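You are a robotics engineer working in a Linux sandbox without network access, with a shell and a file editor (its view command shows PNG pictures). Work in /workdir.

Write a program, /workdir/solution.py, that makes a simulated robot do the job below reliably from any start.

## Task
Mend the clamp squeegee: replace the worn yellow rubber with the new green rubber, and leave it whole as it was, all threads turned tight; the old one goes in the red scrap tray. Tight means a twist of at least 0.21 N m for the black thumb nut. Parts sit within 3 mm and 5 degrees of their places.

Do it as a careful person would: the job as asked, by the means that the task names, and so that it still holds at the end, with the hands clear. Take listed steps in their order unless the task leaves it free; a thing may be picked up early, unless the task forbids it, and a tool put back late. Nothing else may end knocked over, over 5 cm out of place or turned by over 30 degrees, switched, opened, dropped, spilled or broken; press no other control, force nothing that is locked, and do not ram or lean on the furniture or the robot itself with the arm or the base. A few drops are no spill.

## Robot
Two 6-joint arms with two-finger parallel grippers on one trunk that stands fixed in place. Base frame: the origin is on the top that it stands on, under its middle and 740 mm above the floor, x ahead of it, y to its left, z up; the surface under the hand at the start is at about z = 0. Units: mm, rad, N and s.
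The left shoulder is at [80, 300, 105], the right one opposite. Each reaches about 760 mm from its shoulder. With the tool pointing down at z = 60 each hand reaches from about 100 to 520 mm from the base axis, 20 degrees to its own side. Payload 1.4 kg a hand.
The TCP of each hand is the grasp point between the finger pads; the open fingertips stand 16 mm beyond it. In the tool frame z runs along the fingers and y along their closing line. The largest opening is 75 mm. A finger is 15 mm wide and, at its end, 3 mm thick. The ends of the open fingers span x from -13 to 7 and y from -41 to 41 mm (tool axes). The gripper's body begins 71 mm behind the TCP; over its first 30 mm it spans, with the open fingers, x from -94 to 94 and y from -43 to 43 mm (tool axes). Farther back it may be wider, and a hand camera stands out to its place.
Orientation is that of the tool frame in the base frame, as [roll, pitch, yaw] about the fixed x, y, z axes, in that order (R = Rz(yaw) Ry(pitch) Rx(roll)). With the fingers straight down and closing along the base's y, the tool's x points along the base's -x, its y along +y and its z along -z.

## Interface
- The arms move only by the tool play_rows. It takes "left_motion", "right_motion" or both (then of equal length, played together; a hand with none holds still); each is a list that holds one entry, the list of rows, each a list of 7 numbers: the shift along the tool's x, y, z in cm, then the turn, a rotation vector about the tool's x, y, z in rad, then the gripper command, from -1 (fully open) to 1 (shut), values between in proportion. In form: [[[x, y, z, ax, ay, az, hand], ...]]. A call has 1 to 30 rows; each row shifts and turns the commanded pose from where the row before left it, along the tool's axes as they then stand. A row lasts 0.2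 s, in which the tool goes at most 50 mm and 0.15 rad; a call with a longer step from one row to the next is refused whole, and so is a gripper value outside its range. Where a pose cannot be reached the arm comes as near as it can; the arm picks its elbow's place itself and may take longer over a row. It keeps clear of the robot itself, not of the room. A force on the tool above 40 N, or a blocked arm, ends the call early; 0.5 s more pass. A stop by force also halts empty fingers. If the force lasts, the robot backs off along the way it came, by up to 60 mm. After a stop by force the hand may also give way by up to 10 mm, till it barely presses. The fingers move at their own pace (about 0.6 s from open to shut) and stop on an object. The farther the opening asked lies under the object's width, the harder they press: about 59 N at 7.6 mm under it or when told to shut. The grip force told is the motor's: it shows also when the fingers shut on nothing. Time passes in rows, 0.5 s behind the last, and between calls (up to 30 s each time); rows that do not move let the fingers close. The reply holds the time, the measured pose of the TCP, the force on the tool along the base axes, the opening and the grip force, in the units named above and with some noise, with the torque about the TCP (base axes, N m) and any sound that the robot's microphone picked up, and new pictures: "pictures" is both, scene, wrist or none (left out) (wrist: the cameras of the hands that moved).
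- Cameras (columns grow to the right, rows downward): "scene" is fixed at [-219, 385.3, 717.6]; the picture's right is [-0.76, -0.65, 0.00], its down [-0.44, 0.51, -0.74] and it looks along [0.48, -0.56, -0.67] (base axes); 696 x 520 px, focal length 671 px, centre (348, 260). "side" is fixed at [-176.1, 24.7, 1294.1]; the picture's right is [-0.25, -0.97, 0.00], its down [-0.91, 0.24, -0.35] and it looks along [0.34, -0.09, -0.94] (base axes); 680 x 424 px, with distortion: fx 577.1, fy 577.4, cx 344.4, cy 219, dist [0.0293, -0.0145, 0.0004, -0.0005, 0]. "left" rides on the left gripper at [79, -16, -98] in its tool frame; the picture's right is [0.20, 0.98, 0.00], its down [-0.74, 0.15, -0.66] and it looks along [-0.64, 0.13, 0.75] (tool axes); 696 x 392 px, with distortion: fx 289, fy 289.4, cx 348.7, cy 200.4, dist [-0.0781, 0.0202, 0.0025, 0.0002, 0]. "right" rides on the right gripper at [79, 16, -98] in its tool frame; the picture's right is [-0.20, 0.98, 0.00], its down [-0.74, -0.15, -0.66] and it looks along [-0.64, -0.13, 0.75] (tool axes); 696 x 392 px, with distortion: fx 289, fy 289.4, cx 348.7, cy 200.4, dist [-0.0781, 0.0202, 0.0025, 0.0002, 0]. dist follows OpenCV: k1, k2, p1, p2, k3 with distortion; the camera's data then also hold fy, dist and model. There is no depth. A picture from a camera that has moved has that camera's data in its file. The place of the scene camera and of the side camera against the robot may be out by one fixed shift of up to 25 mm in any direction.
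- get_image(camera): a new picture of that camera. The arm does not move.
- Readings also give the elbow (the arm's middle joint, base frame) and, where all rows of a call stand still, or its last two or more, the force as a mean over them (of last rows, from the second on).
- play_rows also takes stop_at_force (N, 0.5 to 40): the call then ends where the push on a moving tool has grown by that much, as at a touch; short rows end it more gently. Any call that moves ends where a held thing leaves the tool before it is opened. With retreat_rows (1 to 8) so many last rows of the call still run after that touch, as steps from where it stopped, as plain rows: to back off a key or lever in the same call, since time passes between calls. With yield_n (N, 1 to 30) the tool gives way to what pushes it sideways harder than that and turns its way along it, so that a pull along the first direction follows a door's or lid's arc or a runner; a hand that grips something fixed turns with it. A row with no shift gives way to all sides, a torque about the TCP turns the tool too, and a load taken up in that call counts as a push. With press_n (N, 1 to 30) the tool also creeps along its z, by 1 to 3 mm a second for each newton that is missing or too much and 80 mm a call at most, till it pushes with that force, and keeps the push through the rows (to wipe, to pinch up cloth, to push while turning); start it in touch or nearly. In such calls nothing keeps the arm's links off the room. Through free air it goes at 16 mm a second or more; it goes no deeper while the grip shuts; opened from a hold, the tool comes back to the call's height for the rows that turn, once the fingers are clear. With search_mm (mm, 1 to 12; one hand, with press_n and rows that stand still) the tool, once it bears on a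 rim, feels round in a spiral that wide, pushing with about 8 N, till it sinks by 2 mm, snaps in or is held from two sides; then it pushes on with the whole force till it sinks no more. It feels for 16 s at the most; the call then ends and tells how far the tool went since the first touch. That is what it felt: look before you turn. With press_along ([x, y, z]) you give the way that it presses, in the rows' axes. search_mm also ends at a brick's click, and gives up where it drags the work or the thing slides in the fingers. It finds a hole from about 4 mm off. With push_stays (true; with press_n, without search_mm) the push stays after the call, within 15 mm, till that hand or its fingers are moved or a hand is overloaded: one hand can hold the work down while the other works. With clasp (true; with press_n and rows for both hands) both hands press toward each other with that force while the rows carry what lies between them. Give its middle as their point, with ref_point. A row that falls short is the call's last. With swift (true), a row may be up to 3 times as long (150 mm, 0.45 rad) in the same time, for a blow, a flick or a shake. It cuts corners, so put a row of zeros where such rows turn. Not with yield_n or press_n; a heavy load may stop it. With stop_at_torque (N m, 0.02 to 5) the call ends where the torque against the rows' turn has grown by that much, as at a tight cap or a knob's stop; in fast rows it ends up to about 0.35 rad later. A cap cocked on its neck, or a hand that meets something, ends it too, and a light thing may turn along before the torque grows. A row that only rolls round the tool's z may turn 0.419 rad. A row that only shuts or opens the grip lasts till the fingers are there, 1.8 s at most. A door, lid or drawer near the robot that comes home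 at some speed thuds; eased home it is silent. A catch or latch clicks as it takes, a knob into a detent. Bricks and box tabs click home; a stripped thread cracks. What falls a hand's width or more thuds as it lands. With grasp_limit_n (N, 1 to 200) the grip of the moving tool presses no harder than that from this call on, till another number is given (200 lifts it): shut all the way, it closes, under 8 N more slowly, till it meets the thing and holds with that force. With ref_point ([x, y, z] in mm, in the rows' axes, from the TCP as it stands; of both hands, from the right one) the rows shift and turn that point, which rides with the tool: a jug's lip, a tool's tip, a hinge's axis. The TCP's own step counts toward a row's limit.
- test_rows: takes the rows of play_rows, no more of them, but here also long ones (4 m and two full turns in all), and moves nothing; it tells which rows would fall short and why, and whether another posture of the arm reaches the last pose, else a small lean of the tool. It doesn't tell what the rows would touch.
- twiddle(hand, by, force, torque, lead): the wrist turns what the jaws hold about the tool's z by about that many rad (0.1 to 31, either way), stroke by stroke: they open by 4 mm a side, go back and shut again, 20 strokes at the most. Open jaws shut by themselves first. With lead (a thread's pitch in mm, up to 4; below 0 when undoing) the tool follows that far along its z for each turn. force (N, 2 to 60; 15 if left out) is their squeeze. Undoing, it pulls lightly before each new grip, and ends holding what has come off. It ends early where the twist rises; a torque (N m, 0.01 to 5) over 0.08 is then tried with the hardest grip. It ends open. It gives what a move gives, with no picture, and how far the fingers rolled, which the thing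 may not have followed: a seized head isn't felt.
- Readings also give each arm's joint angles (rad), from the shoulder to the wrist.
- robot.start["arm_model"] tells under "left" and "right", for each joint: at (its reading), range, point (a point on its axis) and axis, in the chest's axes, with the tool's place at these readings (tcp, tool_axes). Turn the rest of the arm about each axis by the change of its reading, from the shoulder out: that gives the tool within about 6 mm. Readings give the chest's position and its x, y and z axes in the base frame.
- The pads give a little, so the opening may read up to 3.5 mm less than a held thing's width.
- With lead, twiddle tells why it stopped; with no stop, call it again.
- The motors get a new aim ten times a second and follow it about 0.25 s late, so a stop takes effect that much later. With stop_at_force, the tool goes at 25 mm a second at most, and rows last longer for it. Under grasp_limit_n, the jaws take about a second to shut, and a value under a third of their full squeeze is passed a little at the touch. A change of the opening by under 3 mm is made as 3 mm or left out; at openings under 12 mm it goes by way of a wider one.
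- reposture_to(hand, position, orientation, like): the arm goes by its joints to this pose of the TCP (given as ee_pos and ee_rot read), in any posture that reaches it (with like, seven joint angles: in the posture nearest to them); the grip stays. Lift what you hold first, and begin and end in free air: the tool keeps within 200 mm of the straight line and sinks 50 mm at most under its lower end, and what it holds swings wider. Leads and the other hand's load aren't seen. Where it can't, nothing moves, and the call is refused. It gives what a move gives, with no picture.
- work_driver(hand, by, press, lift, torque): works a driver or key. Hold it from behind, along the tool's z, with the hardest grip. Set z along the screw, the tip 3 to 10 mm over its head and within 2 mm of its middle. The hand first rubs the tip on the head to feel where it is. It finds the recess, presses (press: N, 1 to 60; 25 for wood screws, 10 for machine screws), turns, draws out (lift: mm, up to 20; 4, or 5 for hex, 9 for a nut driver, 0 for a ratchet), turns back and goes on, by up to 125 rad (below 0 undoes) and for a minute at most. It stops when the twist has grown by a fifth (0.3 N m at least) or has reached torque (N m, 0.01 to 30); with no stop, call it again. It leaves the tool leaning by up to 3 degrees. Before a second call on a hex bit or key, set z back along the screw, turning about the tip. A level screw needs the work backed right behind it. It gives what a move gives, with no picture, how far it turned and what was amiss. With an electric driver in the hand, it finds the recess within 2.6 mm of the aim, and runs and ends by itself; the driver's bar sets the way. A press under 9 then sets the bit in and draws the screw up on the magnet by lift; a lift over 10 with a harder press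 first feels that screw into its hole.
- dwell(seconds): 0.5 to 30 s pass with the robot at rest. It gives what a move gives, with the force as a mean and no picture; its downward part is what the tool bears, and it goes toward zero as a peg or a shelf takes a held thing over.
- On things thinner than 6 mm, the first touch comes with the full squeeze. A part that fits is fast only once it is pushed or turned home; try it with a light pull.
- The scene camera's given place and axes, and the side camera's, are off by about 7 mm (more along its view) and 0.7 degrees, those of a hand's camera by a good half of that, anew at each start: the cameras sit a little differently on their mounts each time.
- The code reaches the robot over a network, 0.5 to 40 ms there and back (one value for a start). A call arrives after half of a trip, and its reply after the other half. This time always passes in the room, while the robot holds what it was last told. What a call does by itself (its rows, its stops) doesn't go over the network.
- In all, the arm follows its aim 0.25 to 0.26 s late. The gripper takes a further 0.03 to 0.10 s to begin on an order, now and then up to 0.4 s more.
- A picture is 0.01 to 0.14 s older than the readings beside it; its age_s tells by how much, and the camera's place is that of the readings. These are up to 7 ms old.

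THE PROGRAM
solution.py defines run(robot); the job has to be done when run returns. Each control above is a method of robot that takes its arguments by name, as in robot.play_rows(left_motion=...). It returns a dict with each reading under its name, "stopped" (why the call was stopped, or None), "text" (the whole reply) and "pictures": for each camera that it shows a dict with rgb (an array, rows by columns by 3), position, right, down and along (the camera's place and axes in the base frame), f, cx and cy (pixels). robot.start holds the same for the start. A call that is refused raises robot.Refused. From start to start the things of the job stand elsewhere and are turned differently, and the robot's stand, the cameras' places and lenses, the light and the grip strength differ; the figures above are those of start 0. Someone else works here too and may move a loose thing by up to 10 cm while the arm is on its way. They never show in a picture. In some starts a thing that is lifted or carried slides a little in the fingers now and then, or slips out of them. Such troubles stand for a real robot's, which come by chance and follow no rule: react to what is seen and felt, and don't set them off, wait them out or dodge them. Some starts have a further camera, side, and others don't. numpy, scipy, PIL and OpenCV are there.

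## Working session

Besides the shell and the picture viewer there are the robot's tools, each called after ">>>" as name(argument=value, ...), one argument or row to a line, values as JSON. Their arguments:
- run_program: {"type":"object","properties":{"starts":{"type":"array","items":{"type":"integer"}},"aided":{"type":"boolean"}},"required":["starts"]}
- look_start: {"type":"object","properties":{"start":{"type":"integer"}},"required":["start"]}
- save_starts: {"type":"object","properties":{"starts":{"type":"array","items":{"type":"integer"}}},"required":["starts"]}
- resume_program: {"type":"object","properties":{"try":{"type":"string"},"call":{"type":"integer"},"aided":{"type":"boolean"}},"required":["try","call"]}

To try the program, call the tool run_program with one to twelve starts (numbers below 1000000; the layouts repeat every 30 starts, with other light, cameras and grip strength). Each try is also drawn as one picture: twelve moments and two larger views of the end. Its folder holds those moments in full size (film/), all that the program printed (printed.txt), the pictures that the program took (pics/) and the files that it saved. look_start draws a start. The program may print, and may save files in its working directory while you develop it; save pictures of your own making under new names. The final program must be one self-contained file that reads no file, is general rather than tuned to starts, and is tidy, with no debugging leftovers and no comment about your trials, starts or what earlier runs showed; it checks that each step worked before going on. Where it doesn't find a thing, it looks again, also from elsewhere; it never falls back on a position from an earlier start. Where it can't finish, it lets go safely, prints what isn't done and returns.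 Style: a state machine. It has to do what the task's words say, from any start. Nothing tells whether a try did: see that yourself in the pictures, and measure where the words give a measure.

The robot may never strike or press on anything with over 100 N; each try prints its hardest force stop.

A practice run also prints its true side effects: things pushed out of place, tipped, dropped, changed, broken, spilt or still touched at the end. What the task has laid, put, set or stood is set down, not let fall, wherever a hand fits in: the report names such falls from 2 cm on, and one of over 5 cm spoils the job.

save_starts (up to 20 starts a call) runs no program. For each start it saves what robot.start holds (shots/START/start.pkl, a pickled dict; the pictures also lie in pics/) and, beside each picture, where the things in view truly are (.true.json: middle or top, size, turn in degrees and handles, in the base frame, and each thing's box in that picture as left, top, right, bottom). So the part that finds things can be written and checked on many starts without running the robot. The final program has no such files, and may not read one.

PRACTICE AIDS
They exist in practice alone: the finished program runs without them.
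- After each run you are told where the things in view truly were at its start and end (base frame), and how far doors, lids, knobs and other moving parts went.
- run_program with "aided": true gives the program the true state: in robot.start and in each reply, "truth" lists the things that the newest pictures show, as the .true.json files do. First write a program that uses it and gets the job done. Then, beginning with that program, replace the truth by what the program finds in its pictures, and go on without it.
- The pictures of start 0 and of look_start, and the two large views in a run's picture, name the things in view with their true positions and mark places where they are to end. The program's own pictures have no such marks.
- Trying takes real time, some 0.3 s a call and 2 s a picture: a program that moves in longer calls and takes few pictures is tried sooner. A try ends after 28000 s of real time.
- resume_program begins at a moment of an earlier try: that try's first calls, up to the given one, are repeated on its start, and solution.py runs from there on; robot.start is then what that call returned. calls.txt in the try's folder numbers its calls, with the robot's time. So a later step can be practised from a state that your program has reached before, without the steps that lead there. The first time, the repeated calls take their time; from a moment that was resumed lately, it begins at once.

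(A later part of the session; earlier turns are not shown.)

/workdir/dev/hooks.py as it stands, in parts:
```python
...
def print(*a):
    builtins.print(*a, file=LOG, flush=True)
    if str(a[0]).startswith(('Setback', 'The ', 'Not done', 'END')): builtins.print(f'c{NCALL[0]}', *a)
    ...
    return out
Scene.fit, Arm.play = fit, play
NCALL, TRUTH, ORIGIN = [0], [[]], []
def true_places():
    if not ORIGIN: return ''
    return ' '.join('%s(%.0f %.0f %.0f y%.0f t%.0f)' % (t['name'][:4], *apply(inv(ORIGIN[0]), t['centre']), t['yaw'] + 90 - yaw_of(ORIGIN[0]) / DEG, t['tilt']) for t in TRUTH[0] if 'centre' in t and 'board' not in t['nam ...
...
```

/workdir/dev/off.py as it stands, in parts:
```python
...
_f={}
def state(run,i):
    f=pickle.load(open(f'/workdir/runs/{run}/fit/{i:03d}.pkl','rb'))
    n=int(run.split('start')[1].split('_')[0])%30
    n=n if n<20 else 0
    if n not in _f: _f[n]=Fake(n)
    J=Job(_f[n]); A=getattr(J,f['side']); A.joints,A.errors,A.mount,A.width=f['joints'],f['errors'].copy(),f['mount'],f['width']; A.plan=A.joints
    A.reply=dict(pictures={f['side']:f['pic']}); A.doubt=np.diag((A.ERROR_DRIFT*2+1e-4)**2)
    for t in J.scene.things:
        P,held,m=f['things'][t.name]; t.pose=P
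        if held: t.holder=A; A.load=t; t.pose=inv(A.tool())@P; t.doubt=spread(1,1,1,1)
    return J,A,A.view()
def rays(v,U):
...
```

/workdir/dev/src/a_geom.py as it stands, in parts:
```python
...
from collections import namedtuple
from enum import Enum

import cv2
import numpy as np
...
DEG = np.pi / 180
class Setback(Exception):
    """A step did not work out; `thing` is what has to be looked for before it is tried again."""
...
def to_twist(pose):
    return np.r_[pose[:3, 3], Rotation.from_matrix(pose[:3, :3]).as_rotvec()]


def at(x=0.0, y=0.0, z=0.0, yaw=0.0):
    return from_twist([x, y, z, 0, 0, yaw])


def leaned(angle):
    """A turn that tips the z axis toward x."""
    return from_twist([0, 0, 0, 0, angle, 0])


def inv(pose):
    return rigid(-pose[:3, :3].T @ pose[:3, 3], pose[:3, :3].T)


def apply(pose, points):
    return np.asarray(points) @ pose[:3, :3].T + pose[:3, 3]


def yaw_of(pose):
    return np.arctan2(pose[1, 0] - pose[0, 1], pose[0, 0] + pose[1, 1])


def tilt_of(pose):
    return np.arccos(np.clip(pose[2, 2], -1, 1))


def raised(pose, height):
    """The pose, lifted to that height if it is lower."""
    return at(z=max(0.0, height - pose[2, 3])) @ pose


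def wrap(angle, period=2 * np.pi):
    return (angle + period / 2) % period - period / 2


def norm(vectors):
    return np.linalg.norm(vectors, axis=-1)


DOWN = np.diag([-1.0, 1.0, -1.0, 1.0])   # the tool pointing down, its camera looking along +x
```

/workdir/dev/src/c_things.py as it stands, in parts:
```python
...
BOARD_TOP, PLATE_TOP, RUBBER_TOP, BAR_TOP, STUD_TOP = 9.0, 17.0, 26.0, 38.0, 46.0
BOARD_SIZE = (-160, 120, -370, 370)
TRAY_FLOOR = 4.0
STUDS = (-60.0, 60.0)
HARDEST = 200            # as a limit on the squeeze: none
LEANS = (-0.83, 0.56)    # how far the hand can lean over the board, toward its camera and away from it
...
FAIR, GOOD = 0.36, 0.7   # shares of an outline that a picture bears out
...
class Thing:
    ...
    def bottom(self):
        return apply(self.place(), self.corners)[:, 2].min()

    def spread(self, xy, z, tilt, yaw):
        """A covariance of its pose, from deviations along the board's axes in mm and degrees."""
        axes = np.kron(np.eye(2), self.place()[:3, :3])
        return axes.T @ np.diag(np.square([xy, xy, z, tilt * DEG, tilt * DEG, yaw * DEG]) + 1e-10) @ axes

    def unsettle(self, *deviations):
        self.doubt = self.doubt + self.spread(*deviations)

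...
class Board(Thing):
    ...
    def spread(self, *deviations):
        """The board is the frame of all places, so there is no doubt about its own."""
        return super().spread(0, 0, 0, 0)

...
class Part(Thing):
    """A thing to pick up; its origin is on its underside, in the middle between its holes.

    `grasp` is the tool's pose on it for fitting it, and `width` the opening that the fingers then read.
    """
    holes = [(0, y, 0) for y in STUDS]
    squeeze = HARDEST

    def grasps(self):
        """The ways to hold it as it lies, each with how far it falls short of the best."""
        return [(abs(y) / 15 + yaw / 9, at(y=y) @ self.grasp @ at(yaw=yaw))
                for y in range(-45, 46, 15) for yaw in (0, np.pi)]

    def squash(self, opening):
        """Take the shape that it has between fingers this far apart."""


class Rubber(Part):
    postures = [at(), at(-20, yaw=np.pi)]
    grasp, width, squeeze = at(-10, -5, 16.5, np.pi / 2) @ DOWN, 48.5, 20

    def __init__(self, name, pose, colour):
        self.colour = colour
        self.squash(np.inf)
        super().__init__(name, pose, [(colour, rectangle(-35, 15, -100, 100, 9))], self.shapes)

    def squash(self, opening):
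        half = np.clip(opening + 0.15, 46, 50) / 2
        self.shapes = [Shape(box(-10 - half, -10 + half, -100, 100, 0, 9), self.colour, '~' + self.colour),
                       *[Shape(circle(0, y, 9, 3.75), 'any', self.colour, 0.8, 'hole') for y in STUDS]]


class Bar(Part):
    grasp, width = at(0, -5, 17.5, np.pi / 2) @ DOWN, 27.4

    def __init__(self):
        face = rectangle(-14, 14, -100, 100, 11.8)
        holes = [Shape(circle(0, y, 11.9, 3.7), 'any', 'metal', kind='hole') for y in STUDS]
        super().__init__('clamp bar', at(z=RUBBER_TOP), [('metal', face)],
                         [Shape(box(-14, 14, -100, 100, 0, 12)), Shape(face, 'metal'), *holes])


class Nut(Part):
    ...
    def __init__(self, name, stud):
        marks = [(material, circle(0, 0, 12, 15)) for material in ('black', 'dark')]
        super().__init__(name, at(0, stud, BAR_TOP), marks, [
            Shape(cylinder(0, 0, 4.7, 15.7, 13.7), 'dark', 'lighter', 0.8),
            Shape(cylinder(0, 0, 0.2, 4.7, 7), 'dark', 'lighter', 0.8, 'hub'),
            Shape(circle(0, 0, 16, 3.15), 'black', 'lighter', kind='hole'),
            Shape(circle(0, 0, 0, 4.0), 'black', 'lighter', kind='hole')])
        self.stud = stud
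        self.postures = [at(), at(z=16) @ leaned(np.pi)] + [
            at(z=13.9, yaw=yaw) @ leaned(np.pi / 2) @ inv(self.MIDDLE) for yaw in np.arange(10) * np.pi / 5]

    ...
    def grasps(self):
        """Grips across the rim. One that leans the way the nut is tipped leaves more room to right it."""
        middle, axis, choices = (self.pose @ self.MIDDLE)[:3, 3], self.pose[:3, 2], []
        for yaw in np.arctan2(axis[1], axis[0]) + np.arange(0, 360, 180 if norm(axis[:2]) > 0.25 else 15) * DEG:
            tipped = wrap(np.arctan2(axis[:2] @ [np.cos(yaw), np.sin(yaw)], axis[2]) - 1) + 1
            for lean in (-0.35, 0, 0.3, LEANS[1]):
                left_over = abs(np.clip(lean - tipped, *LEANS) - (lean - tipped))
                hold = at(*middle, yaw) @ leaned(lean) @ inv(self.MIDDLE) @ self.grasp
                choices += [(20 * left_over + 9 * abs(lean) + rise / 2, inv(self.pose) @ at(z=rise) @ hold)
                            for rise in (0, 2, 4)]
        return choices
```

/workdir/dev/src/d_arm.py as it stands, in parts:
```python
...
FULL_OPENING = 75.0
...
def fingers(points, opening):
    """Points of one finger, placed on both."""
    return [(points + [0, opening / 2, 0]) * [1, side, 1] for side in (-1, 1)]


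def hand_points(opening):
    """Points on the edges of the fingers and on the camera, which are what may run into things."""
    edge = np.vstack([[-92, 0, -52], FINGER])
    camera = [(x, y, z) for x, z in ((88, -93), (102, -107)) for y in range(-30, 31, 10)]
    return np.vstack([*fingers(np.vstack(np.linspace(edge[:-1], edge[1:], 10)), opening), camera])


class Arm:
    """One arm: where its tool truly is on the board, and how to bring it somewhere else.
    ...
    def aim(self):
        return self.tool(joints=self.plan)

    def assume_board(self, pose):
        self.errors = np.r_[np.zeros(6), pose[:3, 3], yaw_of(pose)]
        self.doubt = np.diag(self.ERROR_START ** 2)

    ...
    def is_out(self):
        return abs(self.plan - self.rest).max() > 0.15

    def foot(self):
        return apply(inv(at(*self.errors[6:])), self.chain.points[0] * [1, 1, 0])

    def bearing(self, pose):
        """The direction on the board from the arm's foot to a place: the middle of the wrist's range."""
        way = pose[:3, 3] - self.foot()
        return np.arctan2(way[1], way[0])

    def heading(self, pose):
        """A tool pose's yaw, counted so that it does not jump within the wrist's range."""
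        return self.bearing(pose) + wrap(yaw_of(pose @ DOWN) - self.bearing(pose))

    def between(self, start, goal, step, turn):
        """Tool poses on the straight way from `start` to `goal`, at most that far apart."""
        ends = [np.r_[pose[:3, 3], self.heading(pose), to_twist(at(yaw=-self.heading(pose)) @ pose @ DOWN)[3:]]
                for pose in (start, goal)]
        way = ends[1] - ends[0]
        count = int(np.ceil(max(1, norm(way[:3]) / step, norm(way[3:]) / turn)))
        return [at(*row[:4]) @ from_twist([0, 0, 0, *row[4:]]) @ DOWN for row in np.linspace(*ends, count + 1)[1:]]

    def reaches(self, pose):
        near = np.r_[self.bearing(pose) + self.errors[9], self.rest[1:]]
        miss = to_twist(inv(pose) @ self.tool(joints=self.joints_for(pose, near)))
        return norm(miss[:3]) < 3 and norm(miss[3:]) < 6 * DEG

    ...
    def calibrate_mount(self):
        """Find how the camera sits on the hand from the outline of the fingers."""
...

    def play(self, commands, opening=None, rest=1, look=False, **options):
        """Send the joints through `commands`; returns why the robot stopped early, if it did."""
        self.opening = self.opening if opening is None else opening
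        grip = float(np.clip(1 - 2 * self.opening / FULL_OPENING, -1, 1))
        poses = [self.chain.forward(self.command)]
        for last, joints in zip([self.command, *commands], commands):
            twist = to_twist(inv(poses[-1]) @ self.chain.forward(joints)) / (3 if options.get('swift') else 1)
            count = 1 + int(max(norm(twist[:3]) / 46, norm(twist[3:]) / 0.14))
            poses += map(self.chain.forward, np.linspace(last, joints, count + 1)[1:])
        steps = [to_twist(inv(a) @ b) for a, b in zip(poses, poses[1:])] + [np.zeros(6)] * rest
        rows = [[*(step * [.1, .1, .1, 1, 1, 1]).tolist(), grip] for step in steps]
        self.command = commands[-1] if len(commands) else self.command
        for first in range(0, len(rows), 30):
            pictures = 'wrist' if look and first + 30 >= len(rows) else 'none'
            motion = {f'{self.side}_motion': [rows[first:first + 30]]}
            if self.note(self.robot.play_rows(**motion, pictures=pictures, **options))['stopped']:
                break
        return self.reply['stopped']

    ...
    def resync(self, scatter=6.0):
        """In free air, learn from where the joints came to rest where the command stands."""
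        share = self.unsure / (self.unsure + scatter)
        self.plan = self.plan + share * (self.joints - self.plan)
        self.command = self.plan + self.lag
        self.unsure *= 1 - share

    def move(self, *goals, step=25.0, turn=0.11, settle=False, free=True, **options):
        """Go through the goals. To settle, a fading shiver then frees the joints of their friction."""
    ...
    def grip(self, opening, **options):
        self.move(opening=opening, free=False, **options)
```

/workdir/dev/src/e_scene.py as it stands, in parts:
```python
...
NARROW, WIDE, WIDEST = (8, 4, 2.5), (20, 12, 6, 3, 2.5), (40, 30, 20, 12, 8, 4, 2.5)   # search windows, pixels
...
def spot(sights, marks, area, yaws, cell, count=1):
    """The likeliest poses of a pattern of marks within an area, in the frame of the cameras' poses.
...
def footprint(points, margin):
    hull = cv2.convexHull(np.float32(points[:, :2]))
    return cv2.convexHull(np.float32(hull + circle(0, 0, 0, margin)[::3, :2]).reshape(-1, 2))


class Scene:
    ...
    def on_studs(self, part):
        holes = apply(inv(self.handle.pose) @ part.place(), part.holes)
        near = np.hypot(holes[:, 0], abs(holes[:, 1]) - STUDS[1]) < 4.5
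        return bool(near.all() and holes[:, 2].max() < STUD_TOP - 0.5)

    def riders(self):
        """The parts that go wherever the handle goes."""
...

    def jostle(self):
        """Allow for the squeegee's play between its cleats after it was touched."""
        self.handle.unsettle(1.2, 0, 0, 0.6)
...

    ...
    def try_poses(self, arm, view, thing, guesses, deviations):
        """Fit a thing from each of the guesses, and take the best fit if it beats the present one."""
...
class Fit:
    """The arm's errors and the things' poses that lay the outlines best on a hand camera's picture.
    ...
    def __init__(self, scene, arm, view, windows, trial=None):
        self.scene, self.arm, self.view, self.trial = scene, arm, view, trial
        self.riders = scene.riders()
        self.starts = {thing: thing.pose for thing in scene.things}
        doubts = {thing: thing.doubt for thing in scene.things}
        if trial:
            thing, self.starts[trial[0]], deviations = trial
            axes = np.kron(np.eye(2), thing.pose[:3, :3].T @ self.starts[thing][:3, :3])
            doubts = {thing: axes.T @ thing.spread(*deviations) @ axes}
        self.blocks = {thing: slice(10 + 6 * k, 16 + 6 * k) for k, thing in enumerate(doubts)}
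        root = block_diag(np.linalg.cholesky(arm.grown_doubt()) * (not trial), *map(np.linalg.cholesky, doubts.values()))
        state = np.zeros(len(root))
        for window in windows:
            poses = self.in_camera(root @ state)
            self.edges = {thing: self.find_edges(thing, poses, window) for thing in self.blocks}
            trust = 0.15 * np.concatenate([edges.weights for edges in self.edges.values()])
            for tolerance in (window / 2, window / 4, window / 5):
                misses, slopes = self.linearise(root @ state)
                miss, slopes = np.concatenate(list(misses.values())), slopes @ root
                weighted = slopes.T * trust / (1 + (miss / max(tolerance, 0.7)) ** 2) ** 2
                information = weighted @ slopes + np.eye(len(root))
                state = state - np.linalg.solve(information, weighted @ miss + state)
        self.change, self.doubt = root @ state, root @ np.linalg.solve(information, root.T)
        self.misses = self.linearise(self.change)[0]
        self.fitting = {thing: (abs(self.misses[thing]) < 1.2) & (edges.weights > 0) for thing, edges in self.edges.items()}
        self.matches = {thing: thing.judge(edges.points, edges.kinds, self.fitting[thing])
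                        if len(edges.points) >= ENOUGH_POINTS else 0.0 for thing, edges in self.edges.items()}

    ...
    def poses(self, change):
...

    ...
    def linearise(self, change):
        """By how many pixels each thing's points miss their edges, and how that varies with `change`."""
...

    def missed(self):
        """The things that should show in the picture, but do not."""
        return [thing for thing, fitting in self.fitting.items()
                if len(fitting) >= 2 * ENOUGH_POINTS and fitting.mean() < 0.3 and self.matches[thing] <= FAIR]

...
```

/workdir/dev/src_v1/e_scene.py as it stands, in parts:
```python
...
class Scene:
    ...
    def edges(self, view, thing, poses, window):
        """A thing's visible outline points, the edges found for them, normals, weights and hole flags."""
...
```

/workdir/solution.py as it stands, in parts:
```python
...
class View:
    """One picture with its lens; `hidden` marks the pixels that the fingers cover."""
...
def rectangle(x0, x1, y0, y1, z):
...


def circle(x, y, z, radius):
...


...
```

```bash
cd /workdir/dev; cat > src/f_handling.py <<'E'

# ---------------------------------------------------------------- looking, picking up, setting down

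GAPE = 16.0           # how much wider than a part the fingers open
CLEAR_HEIGHT = 80.0   # at this height the fingertips pass over everything on the board
SEARCH_AREA = (-300, 200, -460, 460)
OUTLOOKS = {'right': [at(-45, 0, 125, 0.5), at(-70, -190, 130, 0.0), at(-110, 60, 135, 1.0), at(-120, -60, 140, 1.6)],
            'left': [at(-75, 210, 125, -1.1), at(-60, 240, 125, -0.2), at(-40, 310, 120, -1.2)]}


class Bench(Scene):
    """The two arms at the board, with the skills that all steps share."""

    def __init__(self, robot):
        super().__init__()
        self.robot = robot
        self.arms = self.right, self.left = Arm(robot, 'right'), Arm(robot, 'left')
        self.blocked = []   # places where a part would not come to rest

    # ------------------------------------------------------------ the empty hand

    def use(self, arm):
        """Have the other arm out of the way."""
        self.withdraw(self.left if arm is self.right else self.right)

    def withdraw(self, arm):
        if arm.is_out():
            self.travel(arm, arm.tool(joints=arm.rest))

    def travel(self, arm, goal, **options):
        """Bring the empty hand over a place, clear of everything on the way."""
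        here = arm.aim()
        way_up = [raised(here, CLEAR_HEIGHT)] * 2 if here[2, 3] < CLEAR_HEIGHT - 4 else []
        arm.move(*way_up, raised(goal, CLEAR_HEIGHT), **options)

    # ------------------------------------------------------------ looking

    def look(self, arm):
        """Bring the arm's and the things' places up to date from the hand camera."""
        view = arm.view()
        for thing in self.things:
            if thing.holder:
                thing.unsettle(0.7, 0.7, 1, 0.5)
            elif thing.seen:
                thing.unsettle(0.15, 0, 0, 0.08)
        max((Fit(self, arm, view, windows) for windows in (NARROW, WIDE)), key=Fit.merit).accept()
        return view

    def find_board(self, arm):
        """Tie an arm to the board: roughly by the colours, then closely by the outlines."""
        marks = [(material, apply(thing.pose, face)) for thing in (self.board, self.handle, self.tray, self.old, self.new)
                 for material, face in thing.marks]
        for number, outlook in enumerate(OUTLOOKS[arm.side][:3] * 2):
            views = [View(picture) for camera, picture in self.robot.start['pictures'].items()
                     if number % 2 or camera in ('left', 'right')]
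            rough = spot([(view, view.told_pose) for view in views], marks, (100, 550, -400, 400),
                         np.arange(-45, 46, 3) * DEG, 6.0)
            if not rough:
                continue
            arm.assume_board(rough[0])
            arm.move(outlook @ DOWN, opening=FULL_OPENING, look=True)
            if arm.calibrate_mount() < 0.55:
                continue
            view = arm.view()
            for shift in spot([(view, arm.tool() @ arm.mount)], marks, (-70, 70, -70, 70), np.arange(-10, 11) * DEG, 3.0):
                arm.assume_board(rough[0] @ shift)
            fit = Fit(self, arm, view, WIDEST)
            if fit.matches[self.board] > 0.55 and min(fit.matches[self.handle], fit.matches[self.old]) > FAIR:
                return fit.accept()
        raise Setback(f'the {arm.side} hand does not see the squeegee on its board')

    def search(self, arm, view, thing):
        """Look for a thing all over the hand camera's picture."""
        is_nut, camera = isinstance(thing, Nut), arm.tool() @ arm.mount
        yaws = [0] if is_nut else yaw_of(thing.pose) + np.arange(-90, 90, 3) * DEG
        tried = [(nut.place() @ nut.MIDDLE, 20) for nut in self.nuts if is_nut and nut is not thing and not nut.lost]
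        guesses = [thing.pose]
        for height, mark in product((BOARD_TOP, BAR_TOP), thing.marks):
            for place in spot([(view, at(z=-height) @ camera)], [mark], SEARCH_AREA, yaws, 3.0, count=4):
                if all(norm((place - other)[:2, 3]) > radius for other, radius in tried):
                    tried.append((place, 5))
                    floor = self.floor(thing, apply(place, np.array(mark[1]) * 0.4), 1)
                    floor = min(floor, STUD_TOP - 3) if isinstance(thing, Part) else thing.pose[2, 3]
                    guesses += [at(z=floor) @ place @ posture for posture in thing.postures]
        self.try_poses(arm, view, thing, guesses, (6, 2, 1, 15) if is_nut else (6, 5, 4, 3))

    def find(self, thing):
        """Make sure where a thing is, from above its last place and then from one outlook after the other."""
        x, y, _ = last = thing.pose[:3, 3]
        for arm in sorted(self.arms, key=lambda arm: norm(arm.foot() - last)):
            self.use(arm)
            above = at(np.clip(x, -110, -20), y, 125, arm.bearing(thing.pose))
            outlooks = [above] * arm.reaches(above @ DOWN) + OUTLOOKS[arm.side]
            for outlook in sorted(outlooks, key=lambda pose: norm(pose[:3, 3] - last)):
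                self.travel(arm, outlook @ DOWN, opening=FULL_OPENING, look=True)
                view = self.look(arm)
                if thing.match < GOOD and (thing.lost or thing.match):
                    self.search(arm, view, thing)
                if thing.match > GOOD:
                    return

    def make_sure_of(self, thing):
        thing.lost = True
        self.find(thing)
        if thing.lost:
            raise Setback('is nowhere to be seen', thing)

    def track(self, arm, thing):
        """Take a look with an eye on one thing; tells whether it shows about where it was."""
        if arm.load and not arm.grips():
            raise Setback('is not in the fingers', arm.load)
        (self.handle if thing in self.riders() else thing).unsettle(0.8, 0, 0, 0.4)
        view = self.look(arm)
        if thing.match < GOOD and thing.holder:
            slides = [at(x) for x in (0, -7, 7, -16, 16, -26, 26)] + [leaned(turn) for turn in (-0.2, 0.2, -0.45, 0.45)]
            self.try_poses(arm, view, thing, [slide @ thing.pose for slide in slides], (3, 3, 5, 2))
        elif thing.match < GOOD:
            shifts = [at(), at(-4), at(4), at(y=-4), at(y=4)]
            self.try_poses(arm, view, thing, [shift @ thing.pose for shift in shifts], (3, 0.3, 0.2, 3))
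        return thing.seen

    def watch(self, arm, thing):
        if not self.track(arm, thing):
            raise Setback('is not where it was', thing)

    def align(self, arm, thing, goal, tolerance):
        """Move and look in turns until the tool stands at `goal()`, which follows the thing."""
        for _ in range(5):
            arm.move(goal(), step=8, settle=True, look=True)
            self.watch(arm, thing)
            miss = (arm.tool() - goal())[:3, 3]
            if max(norm(miss[:2]), abs(miss[2]) / 2, 60 * abs(yaw_of(arm.tool() @ inv(goal())))) < tolerance:
                return

    def squeegee_rises(self, arm):
        """Whether the hand camera shows the handle off the board."""
        doubt = self.handle.doubt
        self.handle.unsettle(0, 3, 2.5, 0)
        fit = max((Fit(self, arm, arm.view(), windows) for windows in (NARROW, WIDE)), key=Fit.merit)
        self.handle.doubt = doubt
        return apply(fit.poses(fit.change)[self.handle], Part.holes)[:, 2].max() > 3.5

    # ------------------------------------------------------------ picking up

    def grasp_for(self, arm, part, goal):
        """The best way for the arm to hold the part both where it lies and at its goal, if there is one."""
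        costs, grasps = map(np.array, zip(*part.grasps()))
        tools, hand = part.pose @ grasps, hand_points(part.width + GAPE)
        points = np.array([apply(tool, hand) for tool in tools])
        room = np.minimum(self.room(part, points), points[..., 2].min(1) - min(part.bottom(), BOARD_TOP) + 1.5)
        costs += 2 * np.maximum(0, 2 - room) + [0.1 * abs(arm.heading(tool) - arm.bearing(tool)) for tool in tools]
        for grasp in grasps[np.argsort(costs)]:
            if arm.reaches(part.pose @ grasp) and (isinstance(part, Nut) or arm.reaches(goal @ grasp)):
                return grasp
        return None

    def pick(self, arm, part, grasp):
        """Grip a part where it lies."""
        self.use(arm)
        self.travel(arm, part.pose @ grasp, opening=part.width + GAPE, look=True)
        self.watch(arm, part)
        self.align(arm, part, lambda: at(z=22) @ part.pose @ grasp, 2.5)
        self.align(arm, part, lambda: part.pose @ grasp, 1.3)
        arm.grip(0, look=True, grasp_limit_n=part.squeeze)
        self.take(arm, part)
        self.watch(arm, part)

    def fetch(self, part, goal):
        """Pick a part up with an arm that can bring it to the goal."""
        for arm in self.arms:
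            grasp = self.grasp_for(arm, part, goal)
            if grasp is not None:
                self.pick(arm, part, grasp)
                return arm
        raise Setback('is out of reach', part)

    def take(self, arm, part):
        part.pose, part.holder, arm.load = inv(arm.tool()) @ part.pose, arm, part
        part.unsettle(1, 0.5, 1, 1)
        part.squash(arm.width)
        arm.unsure += 10
        self.jostle()

    def lift(self, arm, height):
        """Draw the held part straight up until all of it is above that height."""
        part, start, from_studs = arm.load, arm.aim(), self.on_studs(arm.load)
        for _ in range(4):
            if part.bottom() >= height:
                return arm.resync()
            arm.move(at(z=height - part.bottom() + 5) @ raised(arm.aim(), arm.tool()[2, 3]), step=3, free=False, look=True)
            self.track(arm, part)
            if from_studs and self.squeegee_rises(arm):
                arm.move(start, step=3, free=False)
                raise Setback('takes the handle along', part)
        raise Setback('does not come up', part)

    # ------------------------------------------------------------ setting down

    def carry(self, arm, goal):
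        """Carry the held part to above its goal, never higher than what lies beneath calls for."""
        part = arm.load
        self.lift(arm, self.floor(part, apply(part.place(), part.corners), 8) + 3)
        tools = [arm.aim(), *arm.between(arm.aim(), goal @ inv(part.pose), 10, 0.08)]
        bodies = [apply(tool @ part.pose, part.corners) for tool in tools]
        least = STUD_TOP if max(tilt_of(tool @ DOWN) for tool in tools) > 0.25 else RUBBER_TOP - 4
        floors = ndimage.maximum_filter1d([max(least, self.floor(part, body, 8)) for body in bodies], 3)
        heights = (floors - 10 * abs(np.subtract.outer(*[np.arange(len(floors))] * 2))).max(axis=1) + 9
        arm.move(*[at(z=height - body[:, 2].min()) @ tool for height, body, tool in zip(heights, bodies, tools)], look=True)
        self.track(arm, part)

    def set_down(self, arm, goal):
        """Lower the held part until it rests at its goal, and let go."""
        part = arm.load
        tool, body = goal @ inv(part.pose), apply(goal, part.corners)
        arm.move(at(z=7) @ tool, step=6, free=False)
        for press in (3, 7):
            arm.move(at(z=-press) @ tool, step=2.5, free=False, look=True)
            self.track(arm, part)
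            if (apply(part.place(), part.corners) - body)[:, 2].mean() < 2.5:
                return self.release(arm, body[:, 2].min())
        self.blocked.append(goal)
        raise Setback('does not come to rest', part)

    def unload(self, arm):
        part = arm.load
        part.pose, part.holder, arm.load = part.place(), None, None
        part.doubt, part.lost = part.spread(1.5, 0, 0, 1), True
        part.squash(np.inf)
        arm.unsure += 10
        self.jostle()
        return part

    def release(self, arm, height):
        """Open, rise, and see how the part has come to lie on a floor of that height."""
        part = self.unload(arm)
        part.pose = at(*part.pose[:2, 3], height, yaw_of(part.pose))
        part.doubt = part.spread(1.5, 0, 0, 1)
        if self.on_studs(part):
            part.pose, part.doubt = self.handle.pose @ at(0, part.stud, height), part.spread(0.4, 0, 0, 0.3)
        arm.grip(part.width + GAPE)
        self.travel(arm, at(*arm.aim()[:3, 3], arm.heading(arm.aim())) @ DOWN, step=10, look=True)
        self.look(arm)
        if part.match < GOOD:
            self.make_sure_of(part)

    def righted(self, arm, place):
        """The pose on that place in which the held nut stands as nearly upright as the hand can set it."""
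        nut, hand = arm.load, hand_points(arm.load.width + GAPE)
        lean = np.clip(-tipped(DOWN @ nut.pose), *LEANS)
        yaws = arm.bearing(place) + np.linspace(-1.9, 1.9, 21)
        for yaw in yaws[np.argsort(0.1 * abs(yaws - yaws.mean()) + abs(lean * np.cos(yaws)))]:
            pose = at(yaw=yaw) @ leaned(lean) @ DOWN @ nut.pose
            foot = np.r_[(pose @ nut.MIDDLE)[:2, 3], apply(pose, nut.corners)[:, 2].min()]
            tool = at(*place[:3, 3] - foot) @ pose @ inv(nut.pose)
            if arm.reaches(tool) and self.room(nut, apply(tool, hand)) > 5:
                return tool @ nut.pose
        self.blocked.append(place)
        raise Setback('cannot be set down there', nut)

    def free_place(self, part, wanted):
        """The place on the board nearest to the wanted one with room round it for the fingers."""
        low, high = np.reshape(BOARD_SIZE, (2, 2)).T
        for shift in sorted(product(range(-90, 91, 15), range(-150, 151, 15)), key=norm):
            place = at(*shift) @ wanted
            body = apply(place, part.corners)
            if (((body[:, :2] > low + 8) & (body[:, :2] < high - 8)).all() and self.floor(part, body, 18) == BOARD_TOP
                    and all(norm((place - other)[:2, 3]) > 40 for other in self.blocked)
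                    and 150 < norm(self.right.foot() - place[:3, 3]) < 420):
                return place
        raise Setback(f'there is no room for the {part.name}')

    def park(self, part):
        """Lay a part on a free place of the board."""
        place = self.free_place(part, part.parking)
        arm = part.holder or self.fetch(part, place)
        goal = self.righted(arm, place) if isinstance(part, Nut) else place
        self.carry(arm, goal)
        self.set_down(arm, goal)
        self.blocked.clear()

E
cat > src/g_job.py <<'E'

# ---------------------------------------------------------------- the job

LEAD = 1 / (2 * np.pi)   # how far the studs' thread moves a nut per radian
HALF_STROKE = 1.65       # the wrist turns a nut from this far on one side of its middle to the other
NUT_OPENING = 40.0
TWIST_WANTED, TWIST_ENOUGH = 0.35, 0.27   # N m; both leave a margin over the 0.21 asked for
FEELERS = [(0, 0), (0, -2), (0, 2), (1.7, -1), (-1.7, 1), (1.7, 1), (-1.7, -1), (0, -4), (0, 4)]   # round a stud
MOST_SETBACKS = 8        # in any one state


class State(Enum):
    SURVEY = 'find the squeegee'
    UNDO_RIGHT_NUT = 'take off the right nut'
    UNDO_LEFT_NUT = 'take off the left nut'
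    REMOVE_BAR = 'lift off the clamp bar'
    SCRAP_OLD = 'lay the worn rubber in the scrap tray'
    FIT_NEW = 'put the new rubber on the studs'
    FIT_BAR = 'put the clamp bar back'
    START_RIGHT_NUT = 'start the right nut'
    START_LEFT_NUT = 'start the left nut'
    TIGHTEN_LEFT_NUT = 'tighten the left nut'
    TIGHTEN_RIGHT_NUT = 'tighten the right nut'
    INSPECT = 'check the mended squeegee'
    DONE = 'done'
    RECOVER = 'empty the hands'
    GIVE_UP = 'let go and report'
    FAILED = 'failed'


STEPS = list(State)[:list(State).index(State.DONE) + 1]


class Job(Bench):
    """The state machine. Each step starts from where the things are, so it can be tried again."""

    def __init__(self, robot):
        super().__init__(robot)
        self.state = self.interrupted = State.SURVEY
        self.setbacks = dict.fromkeys(State, 0)

    def step(self):
        right_nut, left_nut = self.nuts
        action, *arguments = {
            State.SURVEY: (self.survey,),
            State.UNDO_RIGHT_NUT: (self.remove_nut, right_nut),
            State.UNDO_LEFT_NUT: (self.remove_nut, left_nut),
            State.REMOVE_BAR: (self.clear_away, self.bar),
            State.SCRAP_OLD: (self.scrap_old,),
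            State.FIT_NEW: (self.fit_strip, self.new, PLATE_TOP),
            State.FIT_BAR: (self.fit_strip, self.bar, RUBBER_TOP),
            State.START_RIGHT_NUT: (self.start_nut, right_nut),
            State.START_LEFT_NUT: (self.start_nut, left_nut),
            State.TIGHTEN_LEFT_NUT: (self.tighten_nut, left_nut),
            State.TIGHTEN_RIGHT_NUT: (self.tighten_nut, right_nut),
            State.INSPECT: (self.inspect,),
            State.RECOVER: (self.recover,),
            State.GIVE_UP: (self.give_up,)}[self.state]
        try:
            if self.state in STEPS:
                self.interrupted = self.state
                self.find_lost_things()
            self.state = action(*arguments) or STEPS[STEPS.index(self.state) + 1]
        except (Setback, self.robot.Refused) as setback:
            print(f'Setback ({self.state.value}): {setback}')
            if getattr(setback, 'thing', None):
                setback.thing.lost = True
            self.setbacks[self.interrupted] += 1
            self.state = State.RECOVER if self.setbacks[self.interrupted] <= MOST_SETBACKS else State.GIVE_UP

    # ------------------------------------------------------------ setbacks

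    def find_lost_things(self):
        for thing in self.things:
            if thing.lost and thing is not self.board and self.state is not State.SURVEY:
                self.find(thing)

    def open_and_rise(self, arm):
        if arm.load:
            self.unload(arm)
        if arm.width < NUT_OPENING - 2 or arm.opening == 0:
            arm.grip(max(NUT_OPENING, arm.width + GAPE))
        arm.unsure += 100
        arm.move(raised(arm.tool(), CLEAR_HEIGHT), step=8, settle=True)
        self.jostle()

    def empty_hand(self, arm):
        if arm.load and arm.grips() and not self.on_studs(arm.load):
            self.park(arm.load)
        elif arm.is_out():
            self.open_and_rise(arm)

    def recover(self):
        for arm in self.arms:
            self.empty_hand(arm)
        return self.interrupted

    def give_up(self):
        for arm, action in product(self.arms, (self.empty_hand, self.open_and_rise, self.withdraw)):
            try:
                action(arm)
            except (Setback, self.robot.Refused) as setback:
                print(f'Setback ({self.state.value}): {setback}')
        print('Not done: ' + '; '.join(state.value for state in STEPS[STEPS.index(self.interrupted):-1]))
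        return State.FAILED

    # ------------------------------------------------------------ turning nuts

    def over_nut(self, nut, turn):
        return at(*nut.pose[:3, 3], self.right.bearing(nut.pose) + turn) @ nut.grasp

    def reach_nut(self, nut):
        """Bring the open fingers round a nut on its stud."""
        arm = self.right
        self.use(arm)
        self.travel(arm, self.over_nut(nut, 0), opening=NUT_OPENING + 4, look=True)
        nut.unsettle(0.3, 1, 0, 0)
        self.watch(arm, nut)
        self.align(arm, nut, lambda: self.over_nut(nut, 0), 1.1)

    def grip_nut(self, nut, turn, look):
        """Open, wind the wrist back to that turn and grip the nut anew."""
        arm = self.right
        arm.grip(NUT_OPENING)
        arm.move(*[self.over_nut(nut, share * turn) for share in (0, 0.5, 1)], turn=0.36, swift=True, free=False, look=look)
        if look:
            self.jostle()
            nut.unsettle(0, 0.5, 0, 0)
            self.watch(arm, nut)
            if norm((self.over_nut(nut, turn) - arm.tool())[:3, 3]) > 2.2:
                self.align(arm, nut, lambda: self.over_nut(nut, turn), 1.1)
        arm.grip(0, grasp_limit_n=nut.squeeze)
        if abs(arm.width - nut.width) > 3:
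            raise Setback('is not in the fingers', nut)

    def turn_nut(self, nut, angle, rate, **options):
        """Turn the gripped nut about its axis, following the thread; tells why it stopped early, if so."""
        arm = self.right
        grasp = inv(nut.pose) if nut.holder else nut.grasp
        arc = [arm.aim() @ inv(grasp) @ at(z=LEAD * turn, yaw=turn) @ grasp
               for turn in np.linspace(0, angle, 2 + int(abs(angle) / rate))[1:]]
        return arm.move(*arc, turn=0.4, swift=True, free=False, rest=2, **options)

    def comes_off(self):
        """Pull at the gripped nut, too lightly to lift the squeegee; tells whether it followed alone."""
        arm = self.right
        height = arm.tool()[2, 3]
        start = at(z=height - arm.aim()[2, 3]) @ arm.aim()
        arm.move(at(z=8) @ start, free=False, rest=2)
        if arm.tool()[2, 3] > height + 4.2:
            arm.move(at(z=12) @ start, free=False, look=True)
            if not self.squeegee_rises(arm):
                return True
        arm.move(start, step=5, free=False)
        return False

    def unscrew(self, nut):
        arm = self.right
        self.reach_nut(nut)
        for stroke in range(20):
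            self.grip_nut(nut, -HALF_STROKE, look=stroke % 3 == 2)
            self.turn_nut(nut, 2 * HALF_STROKE, 0.3)
            nut.pose[2, 3] = min(nut.pose[2, 3] + LEAD * 2 * HALF_STROKE, STUD_TOP - 2)
            if nut.pose[2, 3] > BAR_TOP + 4:
                on_stud = nut.pose
                nut.pose = at(*(arm.tool() @ inv(nut.grasp))[:2, 3], on_stud[2, 3])
                self.take(arm, nut)
                if self.comes_off():
                    return
                self.unload(arm)
                nut.pose, nut.doubt = on_stud, nut.spread(0.3, 0.5, 0, 0)
        raise Setback('does not come off', nut)

    def wrench(self, nut, idle):
        """Tighten in small steps until the twist suffices or the fingers slip; returns the most felt."""
        arm, felt, most = self.right, [0.0, 0.0], 0.0
        self.grip_nut(nut, 0.7, look=False)
        for _ in range(24):
            self.turn_nut(nut, -0.06, 0.1)
            felt.append(arm.twist - idle)
            most = max(most, np.median(felt[-3:]))
            if most >= TWIST_WANTED or norm((arm.aim() - arm.tool())[:2, 3]) > 4:
                break
        return most

    # ------------------------------------------------------------ taking apart

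    def survey(self):
        for arm in (self.left, self.right):
            self.use(arm)
            self.find_board(arm)

    def clear_away(self, part):
        """Lay a part aside unless it is out of the way of the work on the handle already."""
        work = footprint(apply(self.handle.pose, rectangle(-45, 100, -110, 110, 0)), 1)
        if part.holder or cv2.intersectConvexConvex(work, footprint(apply(part.pose, part.corners), 1))[0] > 0:
            self.park(part)

    def remove_nut(self, nut):
        if self.on_studs(nut):
            self.unscrew(nut)
        self.clear_away(nut)

    def in_tray(self, part):
        corners = apply(inv(self.tray.pose) @ part.pose, part.corners)
        return not part.lost and bool((abs(corners) < [53, 123, 20]).all())

    def scrap_old(self):
        def in_the_middle():
            return self.tray.pose @ at(10, 0, TRAY_FLOOR)

        self.make_sure_of(self.tray)
        if not self.in_tray(self.old):
            arm = self.fetch(self.old, in_the_middle())
            self.carry(arm, in_the_middle())
            self.watch(arm, self.tray)
            self.set_down(arm, in_the_middle())
        if not self.in_tray(self.old):
            raise Setback('does not lie in the tray', self.old)

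    # ------------------------------------------------------------ putting together

    def seated(self, part, height):
        return not part.lost and self.on_studs(part) and apply(part.place(), part.holes)[:, 2].max() < height + 2.5

    def pick_to_fit(self, part):
        """Take a part in the right hand as fitting needs it, after laying it down anew as often as needed."""
        arm = self.right
        for _ in range(5):
            if part is self.bar and np.cos(yaw_of(part.pose @ part.grasp @ DOWN) - arm.bearing(part.pose)) < -0.3:
                part.pose = part.pose @ at(yaw=np.pi)   # its ends are alike
            grasp = self.grasp_for(arm, part, self.handle.pose @ at(z=PLATE_TOP))
            if grasp is not None and part.can_be_fitted_with(grasp):
                return self.pick(arm, part, grasp)
            self.park(part)
        raise Setback('cannot be gripped for fitting', part)

    def thread_strip(self, part):
        """Bring the held rubber or bar onto both studs, feeling round for them where it misses."""
        arm = self.right
        self.carry(arm, self.handle.pose @ at(-45, -35))   # from here the plate's corner shows
        self.watch(arm, self.handle)
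        self.carry(arm, self.handle.pose)
        for x, y in FEELERS:
            self.align(arm, part, lambda: self.handle.pose @ at(x, y, STUD_TOP + 5) @ inv(part.pose), 0.7)
            arm.move(self.handle.pose @ at(x, y, STUD_TOP - 7) @ inv(part.pose), step=1.5, free=False, look=True)
            self.watch(arm, part)
            if self.seated(part, STUD_TOP - 5):
                return
            self.lift(arm, STUD_TOP + 1)
        raise Setback('does not go on the studs', part)

    def fit_strip(self, part, height):
        """Thread the rubber or the bar onto the studs and lower it to its seat."""
        arm = self.right
        if self.seated(part, height):
            return
        for other in (*self.nuts, self.bar):
            if other is not part:
                self.clear_away(other)
        self.pick_to_fit(part)
        if not self.on_studs(part):
            self.thread_strip(part)
        for shake in (False, True):
            arm.move(self.handle.pose @ at(z=height - 4) @ inv(part.pose), step=2, settle=shake, free=False, look=True)
            self.jostle()
            self.watch(arm, part)
            if self.seated(part, height + 2):
                self.release(arm, height)
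                break
        else:
            self.lift(arm, STUD_TOP + 2)
        if part.holder or not self.seated(part, height):
            raise Setback('does not reach its seat', part)

    def start_nut(self, nut):
        """Set a nut on its stud and turn it until the thread holds it."""
        arm = self.right

        def over(x, y, z, turn=HALF_STROKE):
            place = self.handle.pose @ at(x, nut.stud + y, z)
            return at(*place[:3, 3], arm.bearing(place) + turn + yaw_of(DOWN @ nut.pose)) @ inv(nut.pose)

        if self.on_studs(nut):
            return
        self.pick_to_fit(nut)
        self.carry(arm, over(0, 0, STUD_TOP, 0) @ nut.pose)
        for x, y in FEELERS[:7]:
            if tilt_of(DOWN @ nut.pose) > 12 * DEG:
                raise Setback('is askew in the fingers', nut)
            arm.move(over(x, y, STUD_TOP + 6))
            self.align(arm, nut, lambda: over(x, y, STUD_TOP + 4), 0.8)
            arm.move(over(x, y, STUD_TOP - 6), step=1.5, free=False)
            self.turn_nut(nut, -2 * HALF_STROKE, 0.2, look=True)
            self.jostle()
            self.watch(arm, nut)
            if not self.comes_off():
                return self.release(arm, min(nut.bottom(), STUD_TOP - 2))
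        raise Setback('does not take the thread', nut)

    def tighten_nut(self, nut):
        """Run a nut down in long strokes until it bears, then turn it on slowly by the twist felt."""
        arm, idle = self.right, [0.0]
        self.start_nut(nut)
        self.reach_nut(nut)
        for stroke in range(22):
            self.grip_nut(nut, HALF_STROKE, look=stroke % 3 == 2)
            rate = 0.3 if nut.pose[2, 3] > BAR_TOP + 1.8 else 0.15
            stopped = self.turn_nut(nut, -2 * HALF_STROKE, rate, stop_at_torque=0.2)
            nut.pose = raised(at(z=-LEAD * 2 * HALF_STROKE) @ nut.pose, BAR_TOP)
            if not stopped:
                idle.append(arm.twist)
                continue
            self.open_and_rise(arm)
            self.reach_nut(nut)
            twist = self.wrench(nut, np.median(idle)) if self.seated(nut, BAR_TOP) else 0
            if twist >= TWIST_ENOUGH:
                print(f'The {nut.name} is tight at {twist:.2f} N m.')
                return self.open_and_rise(arm)
        raise Setback('does not get tight', nut)

    def inspect(self):
        for part, height in ((self.new, PLATE_TOP), (self.bar, RUBBER_TOP), *[(nut, BAR_TOP) for nut in self.nuts]):
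            self.make_sure_of(part)
            if not self.seated(part, height):
                raise Setback('is not in its place', part)
        self.make_sure_of(self.old)
        self.scrap_old()
        for arm in self.arms:
            self.withdraw(arm)
        print('The squeegee is mended.')


def run(robot):
    job = Job(robot)
    while job.state not in (State.DONE, State.FAILED):
        job.step()
E
python3 - <<'E'
def sub(f,a,b,n=1):
    f='/workdir/dev/'+f
    s=open(f).read(); assert s.count(a)>=1,(f,a); open(f,'w').write(s.replace(a,b) if n==0 else s.replace(a,b,n))
f='src/c_things.py'
sub(f,'''    `grasp` is the tool's pose on it for fitting it, and `width` the opening that the fingers then read.
    """
    holes = [(0, y, 0) for y in STUDS]
    squeeze = HARDEST
''','''    `grasp` is the tool's pose on it for fitting it, `width` the opening that the fingers then read,
    and `parking` where it is laid aside if there is room.
    """
    holes = [(0, y, 0) for y in STUDS]
    stud = 0.0   # where along the handle its origin belongs
    squeeze = HARDEST
''')
sub(f,'''    def squash(self, opening):
        """Take''','''    def can_be_fitted_with(self, grasp):
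        return np.allclose(grasp, self.grasp)

    def squash(self, opening):
        """Take''')
sub(f,'''@ DOWN, 48.5, 20
''','''@ DOWN, 48.5, 20
    parking = at(-100, 145, BOARD_TOP)
''')
sub(f,'''@ DOWN, 27.4
''','''@ DOWN, 27.4
    parking = at(-20, -165, BOARD_TOP, -np.pi / 2)
''')
sub(f,'''        self.stud = stud
''','''        self.stud, self.parking = stud, at(-70, stud / 2 - 15, BOARD_TOP)
''')
sub(f,'''            tipped = wrap(np.arctan2(axis[:2] @ [np.cos(yaw), np.sin(yaw)], axis[2]) - 1) + 1
            for lean in (-0.35, 0, 0.3, LEANS[1]):
                left_over = abs(np.clip(lean - tipped, *LEANS) - (lean - tipped))
''','''            for lean in (-0.35, 0, 0.3, LEANS[1]):
                lean_to_right = lean - tipped(at(yaw=-yaw) @ self.pose)
                left_over = abs(np.clip(lean_to_right, *LEANS) - lean_to_right)
''')
sub(f,'''        return choices
''','''        return choices

    def can_be_fitted_with(self, grasp):
        return tilt_of(grasp @ DOWN) < 8 * DEG
''')
sub('src/a_geom.py','''def raised(''','''def tipped(pose):
    """How far its z axis is tipped toward x; upside down counts as tipped that way."""
    return wrap(np.arctan2(pose[0, 2], pose[2, 2]) - 1) + 1


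def raised(''')
sub('src/a_geom.py','''def wrap(angle, period=2 * np.pi):
    return (angle + period / 2) % period - period / 2''','''def wrap(angle):
    return (angle + np.pi) % (2 * np.pi) - np.pi''')
sub('src/a_geom.py',"from enum import Enum\n","from enum import Enum\nfrom itertools import product\n")
sub('src/d_arm.py','''    def foot(self):''','''    def grips(self):
        return abs(self.width - self.load.width) < 4.5

    def foot(self):''')
sub('src/d_arm.py',"return norm(miss[:3]) < 3 and norm(miss[3:]) < 6 * DEG","return bool(norm(miss[:3]) < 3 and norm(miss[3:]) < 6 * DEG)")
sub('src/e_scene.py','''    def missed(self):''','''    def merit(self):
        return sum(fitting.sum() for fitting in self.fitting.values()) - self.strain

    def missed(self):''')
sub('src/e_scene.py','''        self.misses = self.linearise(self.change)[0]
''','''        self.strain, self.misses = state @ state, self.linearise(self.change)[0]
''')
E
cat > dbg.py <<'E'

# ---- development hooks
import pickle, os, time, copy
np.set_printoptions(precision=2, suppress=True, linewidth=220)
U6 = np.array([1, 1, 1, 1 / DEG, 1 / DEG, 1 / DEG])
FITS = []
SHORT = {'board': 'B', 'handle': 'H', 'scrap tray': 'T', 'worn rubber': 'old', 'new rubber': 'new', 'clamp bar': 'bar', 'right nut': 'n0', 'left nut': 'n1'}
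def ps(T, tool=False):
    T = T @ DOWN if tool else T
    if tilt_of(T) > 2.6: return '(%.1f %.1f %.1f | upside %.0f)' % (*T[:3, 3], tilt_of(T) / DEG)
    e = to_twist(at(yaw=-yaw_of(T)) @ T)[3:] / DEG
    return '(%.1f %.1f %.1f | %.1f %.1f %.1f)' % (*T[:3, 3], e[0], e[1], yaw_of(T) / DEG)
def ms(fit): return ' '.join(f"{SHORT[t.name]}:{m:.2f}{'!' if t in fit.missed() else ''}" for t, m in fit.matches.items() if len(fit.fitting[t]) >= 24)
def overlay(fit, s=1.25):
    im = cv2.resize(np.clip(fit.view.rgb, 0, 255).astype(np.uint8), None, fx=s, fy=s, interpolation=cv2.INTER_CUBIC)
    for th, f in fit.edges.items():
        for u, n, w, e in zip(f[1], f[2], f[3], fit.misses[th]):
            p = u + n * e
            cv2.circle(im, tuple(np.int32((p + .5) * s)), 0 if w == 0 else 1, (0, 255, 255) if w == 0 else (0, 0, 255) if abs(e) < 1.2 else (255, 0, 255), -1)
    return im
def snap(fit, prior):
    n = len(FITS); arm = fit.arm; FITS.append(None)
    os.makedirs('fit', exist_ok=True)
    pickle.dump(dict(side=arm.side, pic=arm.reply['pictures'][arm.side], tool=arm.tool(), mount=arm.mount, width=arm.width, prior=prior,
                     joints=arm.joints, errors=arm.errors, things={t.name: (t.place(), bool(t.holder), t.match) for t in fit.scene.things}), open(f'fit/{n:03d}.pkl', 'wb'))
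    cv2.imwrite(f'fit/{n:03d}.jpg', overlay(fit)[..., ::-1], [1, 92])
    return n
E
python3 - <<'E'
s=open('/workdir/dev/hooks.py').read()
a=s.index("SHORT = "); b=s.index("def play(self")
s=s[:a]+'''_accept, _play, _rises = Fit.accept, Arm.play, Bench.squeegee_rises
def callers(skip=('fit', 'look', 'watch', 'move', 'play', 'grip', 'step', 'run', 'main', '<lambda>', 'callers', 'work')):
    return '/'.join([f.name for f in traceback.extract_stack() if f.filename.endswith('solution.py') and f.name not in skip][-2:])
def accept(self):
    arm = self.arm
    prior = dict(errors=arm.errors, doubt=arm.doubt, sighted_at=arm.sighted_at, things={t.name: (t.pose, t.doubt) for t in self.scene.things})
    _accept(self); n = snap(self, prior)
    if self.trial: print(f'  #{n} try', ms(self), ps(self.trial[0].place())); return
    print(f'  #{n}', ps(arm.tool(), 1), ms(self), 's%.0f' % self.strain,
          ('load' + ps(arm.load.place()) + ' in' + ps(arm.load.grasp @ arm.load.pose) + ' H' + ps(self.scene.handle.pose)) if arm.load else '')
    if ORIGIN: print('     T', true_places())
def rises(self, arm):
    doubt = self.handle.doubt; self.handle.unsettle(0, 3, 2.5, 0)
    fit = max((Fit(self, arm, arm.view(), windows) for windows in (NARROW, WIDE)), key=Fit.merit); self.handle.doubt = doubt
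    z = apply(fit.poses(fit.change)[self.handle], Part.holes)[:, 2]
    print(f'  #{snap(fit, None)} RISES', z, ms(fit)); return _rises(self, arm)
'''+s[b:]
s=s.replace("Scene.fit, Arm.play = fit, play","Fit.accept, Arm.play, Bench.squeegee_rises = accept, play, rises")
open('/workdir/dev/hooks.py','w').write(s)
s=open('/workdir/dev/off.py').read()
s=s.replace("J.scene.things","J.things").replace("t.doubt=spread(1,1,1,1)","t.doubt=t.spread(1,1,1,1); t.squash(A.width)").replace("A.plan=A.joints","A.plan=A.sighted_at=A.joints")
s=s.replace("def state(run,i):","def state(run,i,prior=False):").replace("    return J,A,A.view()","""    if prior:
        p=f['prior']; A.errors,A.doubt,A.sighted_at=p['errors'],p['doubt'],p['sighted_at']
        for t in J.things: t.pose,t.doubt=p['things'][t.name]
    return J,A,A.view()""")
open('/workdir/dev/off.py','w').write(s)
E
./build.sh; cat > /workdir/tmp/g.py <<'E'
import sys,glob; sys.path.insert(0,'/workdir/dev')
from off import *
for run,i in (('013_start4',47),('013_start4',48),('013_start4',52),('013_start2',55),('013_start2',54)):
    J,A,v=state(run,i); t0=time.time(); J.look(A); t1=time.time()
    n=J.nuts[1]; print(run,i,[(SHORT[t.name],round(t.match,2),t.lost) for t in J.things],t1-t0)
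    J.search(A,v,n); print('  search',n.match,n.lost,ps(n.pose),time.time()-t1)
    c=(n.pose@n.MIDDLE)[:2,3]
    print('  ',[round(Fit(J,A,v,WIDE,(n,at(*c,9)@p,(6,2,1,15))).matches[n],2) for p in n.postures])
E
python3 /workdir/tmp/g.py
```

```text
013_start4 47 [('B', np.float64(0.75), np.False_), ('H', np.float64(0.82), np.False_), ('T', np.float64(0.78), np.False_), ('old', np.float64(0.86), np.False_), ('new', np.float64(0.97), np.False_), ('bar', np.float64(0.97), np.False_), ('n0', np.float64(0.87), np.False_), ('n1', np.float64(0.0), True)] 0.4096376895904541
  search 0.47619047619047616 False (-91.4 113.1 23.0 | 0.0 90.0 -67.1) 8.658449411392212
   [np.float64(0.28), np.float64(0.26), np.float64(0.46), np.float64(0.35), np.float64(0.33), np.float64(0.3), np.float64(0.35), np.float64(0.35), np.float64(0.45), np.float64(0.36), np.float64(0.52), np.float64(0.44)]
013_start4 48 [('B', np.float64(0.97), np.False_), ('H', np.float64(0.95), np.False_), ('T', np.float64(0.87), np.False_), ('old', np.float64(0.8), np.False_), ('new', 0.0, False), ('bar', np.float64(0.99), np.False_), ('n0', np.float64(1.0), np.False_), ('n1', np.float64(0.0), True)] 0.5077829360961914
  search 0.46875 False (197.2 -300.3 0.0 | 0.0 -0.0 0.8) 10.19438648223877
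   [np.float64(0.18), np.float64(0.36), np.float64(0.24), np.float64(0.36), np.float64(0.24), np.float64(0.56), np.float64(0.37), np.float64(0.31), np.float64(0.08), np.float64(0.5), np.float64(0.26), np.float64(0.41)]
013_start4 52 [('B', np.float64(0.78), np.False_), ('H', np.float64(0.82), np.False_), ('T', np.float64(0.78), np.False_), ('old', np.float64(0.83), np.False_), ('new', np.float64(1.0), np.False_), ('bar', np.float64(0.94), np.False_), ('n0', np.float64(0.83), np.False_), ('n1', np.float64(0.0), True)] 0.6099536418914795
  search 0.5238095238095238 False (-90.4 113.8 23.1 | -0.0 90.0 -72.1) 8.734047174453735
   [np.float64(0.21), np.float64(0.83), np.float64(0.48), np.float64(0.43), np.float64(0.35), np.float64(0.3), np.float64(0.45), np.float64(0.45), np.float64(0.5), np.float64(0.39), np.float64(0.52), np.float64(0.33)]
013_start2 55 [('B', np.float64(0.9), np.False_), ('H', 0.7, False), ('T', 0.0, False), ('old', 0.0, False), ('new', np.float64(0.88), np.False_), ('bar', 0.0, False), ('n0', np.float64(0.77), np.False_), ('n1', np.float64(0.0), True)] 0.5148580074310303
  search 0.9565217391304348 False (-98.6 51.7 9.5 | -0.1 -0.0 1.2) 0.17417573928833008
   [np.float64(1.0), np.float64(0.38), np.float64(0.0), np.float64(0.43), np.float64(0.26), np.float64(0.35), np.float64(0.25), np.float64(0.47), np.float64(0.22), np.float64(0.17), np.float64(0.39), np.float64(0.04)]
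013_start2 54 [('B', np.float64(0.89), np.False_), ('H', np.float64(0.33), False), ('T', 0.0, False), ('old', 0.0, False), ('new', np.float64(0.9), np.False_), ('bar', 0.0, False), ('n0', np.float64(0.73), np.False_), ('n1', np.float64(0.0), True)] 0.588336706161499
  search 0.6086956521739131 False (-98.6 52.0 9.6 | -0.0 0.0 0.4) 8.727461099624634
   [np.float64(0.61), np.float64(0.38), np.float64(0.0), np.float64(0.39), np.float64(0.33), np.float64(0.29), np.float64(0.22), np.float64(0.4), np.float64(0.24), np.float64(0.33), np.float64(0.38), np.float64(0.41)]
```

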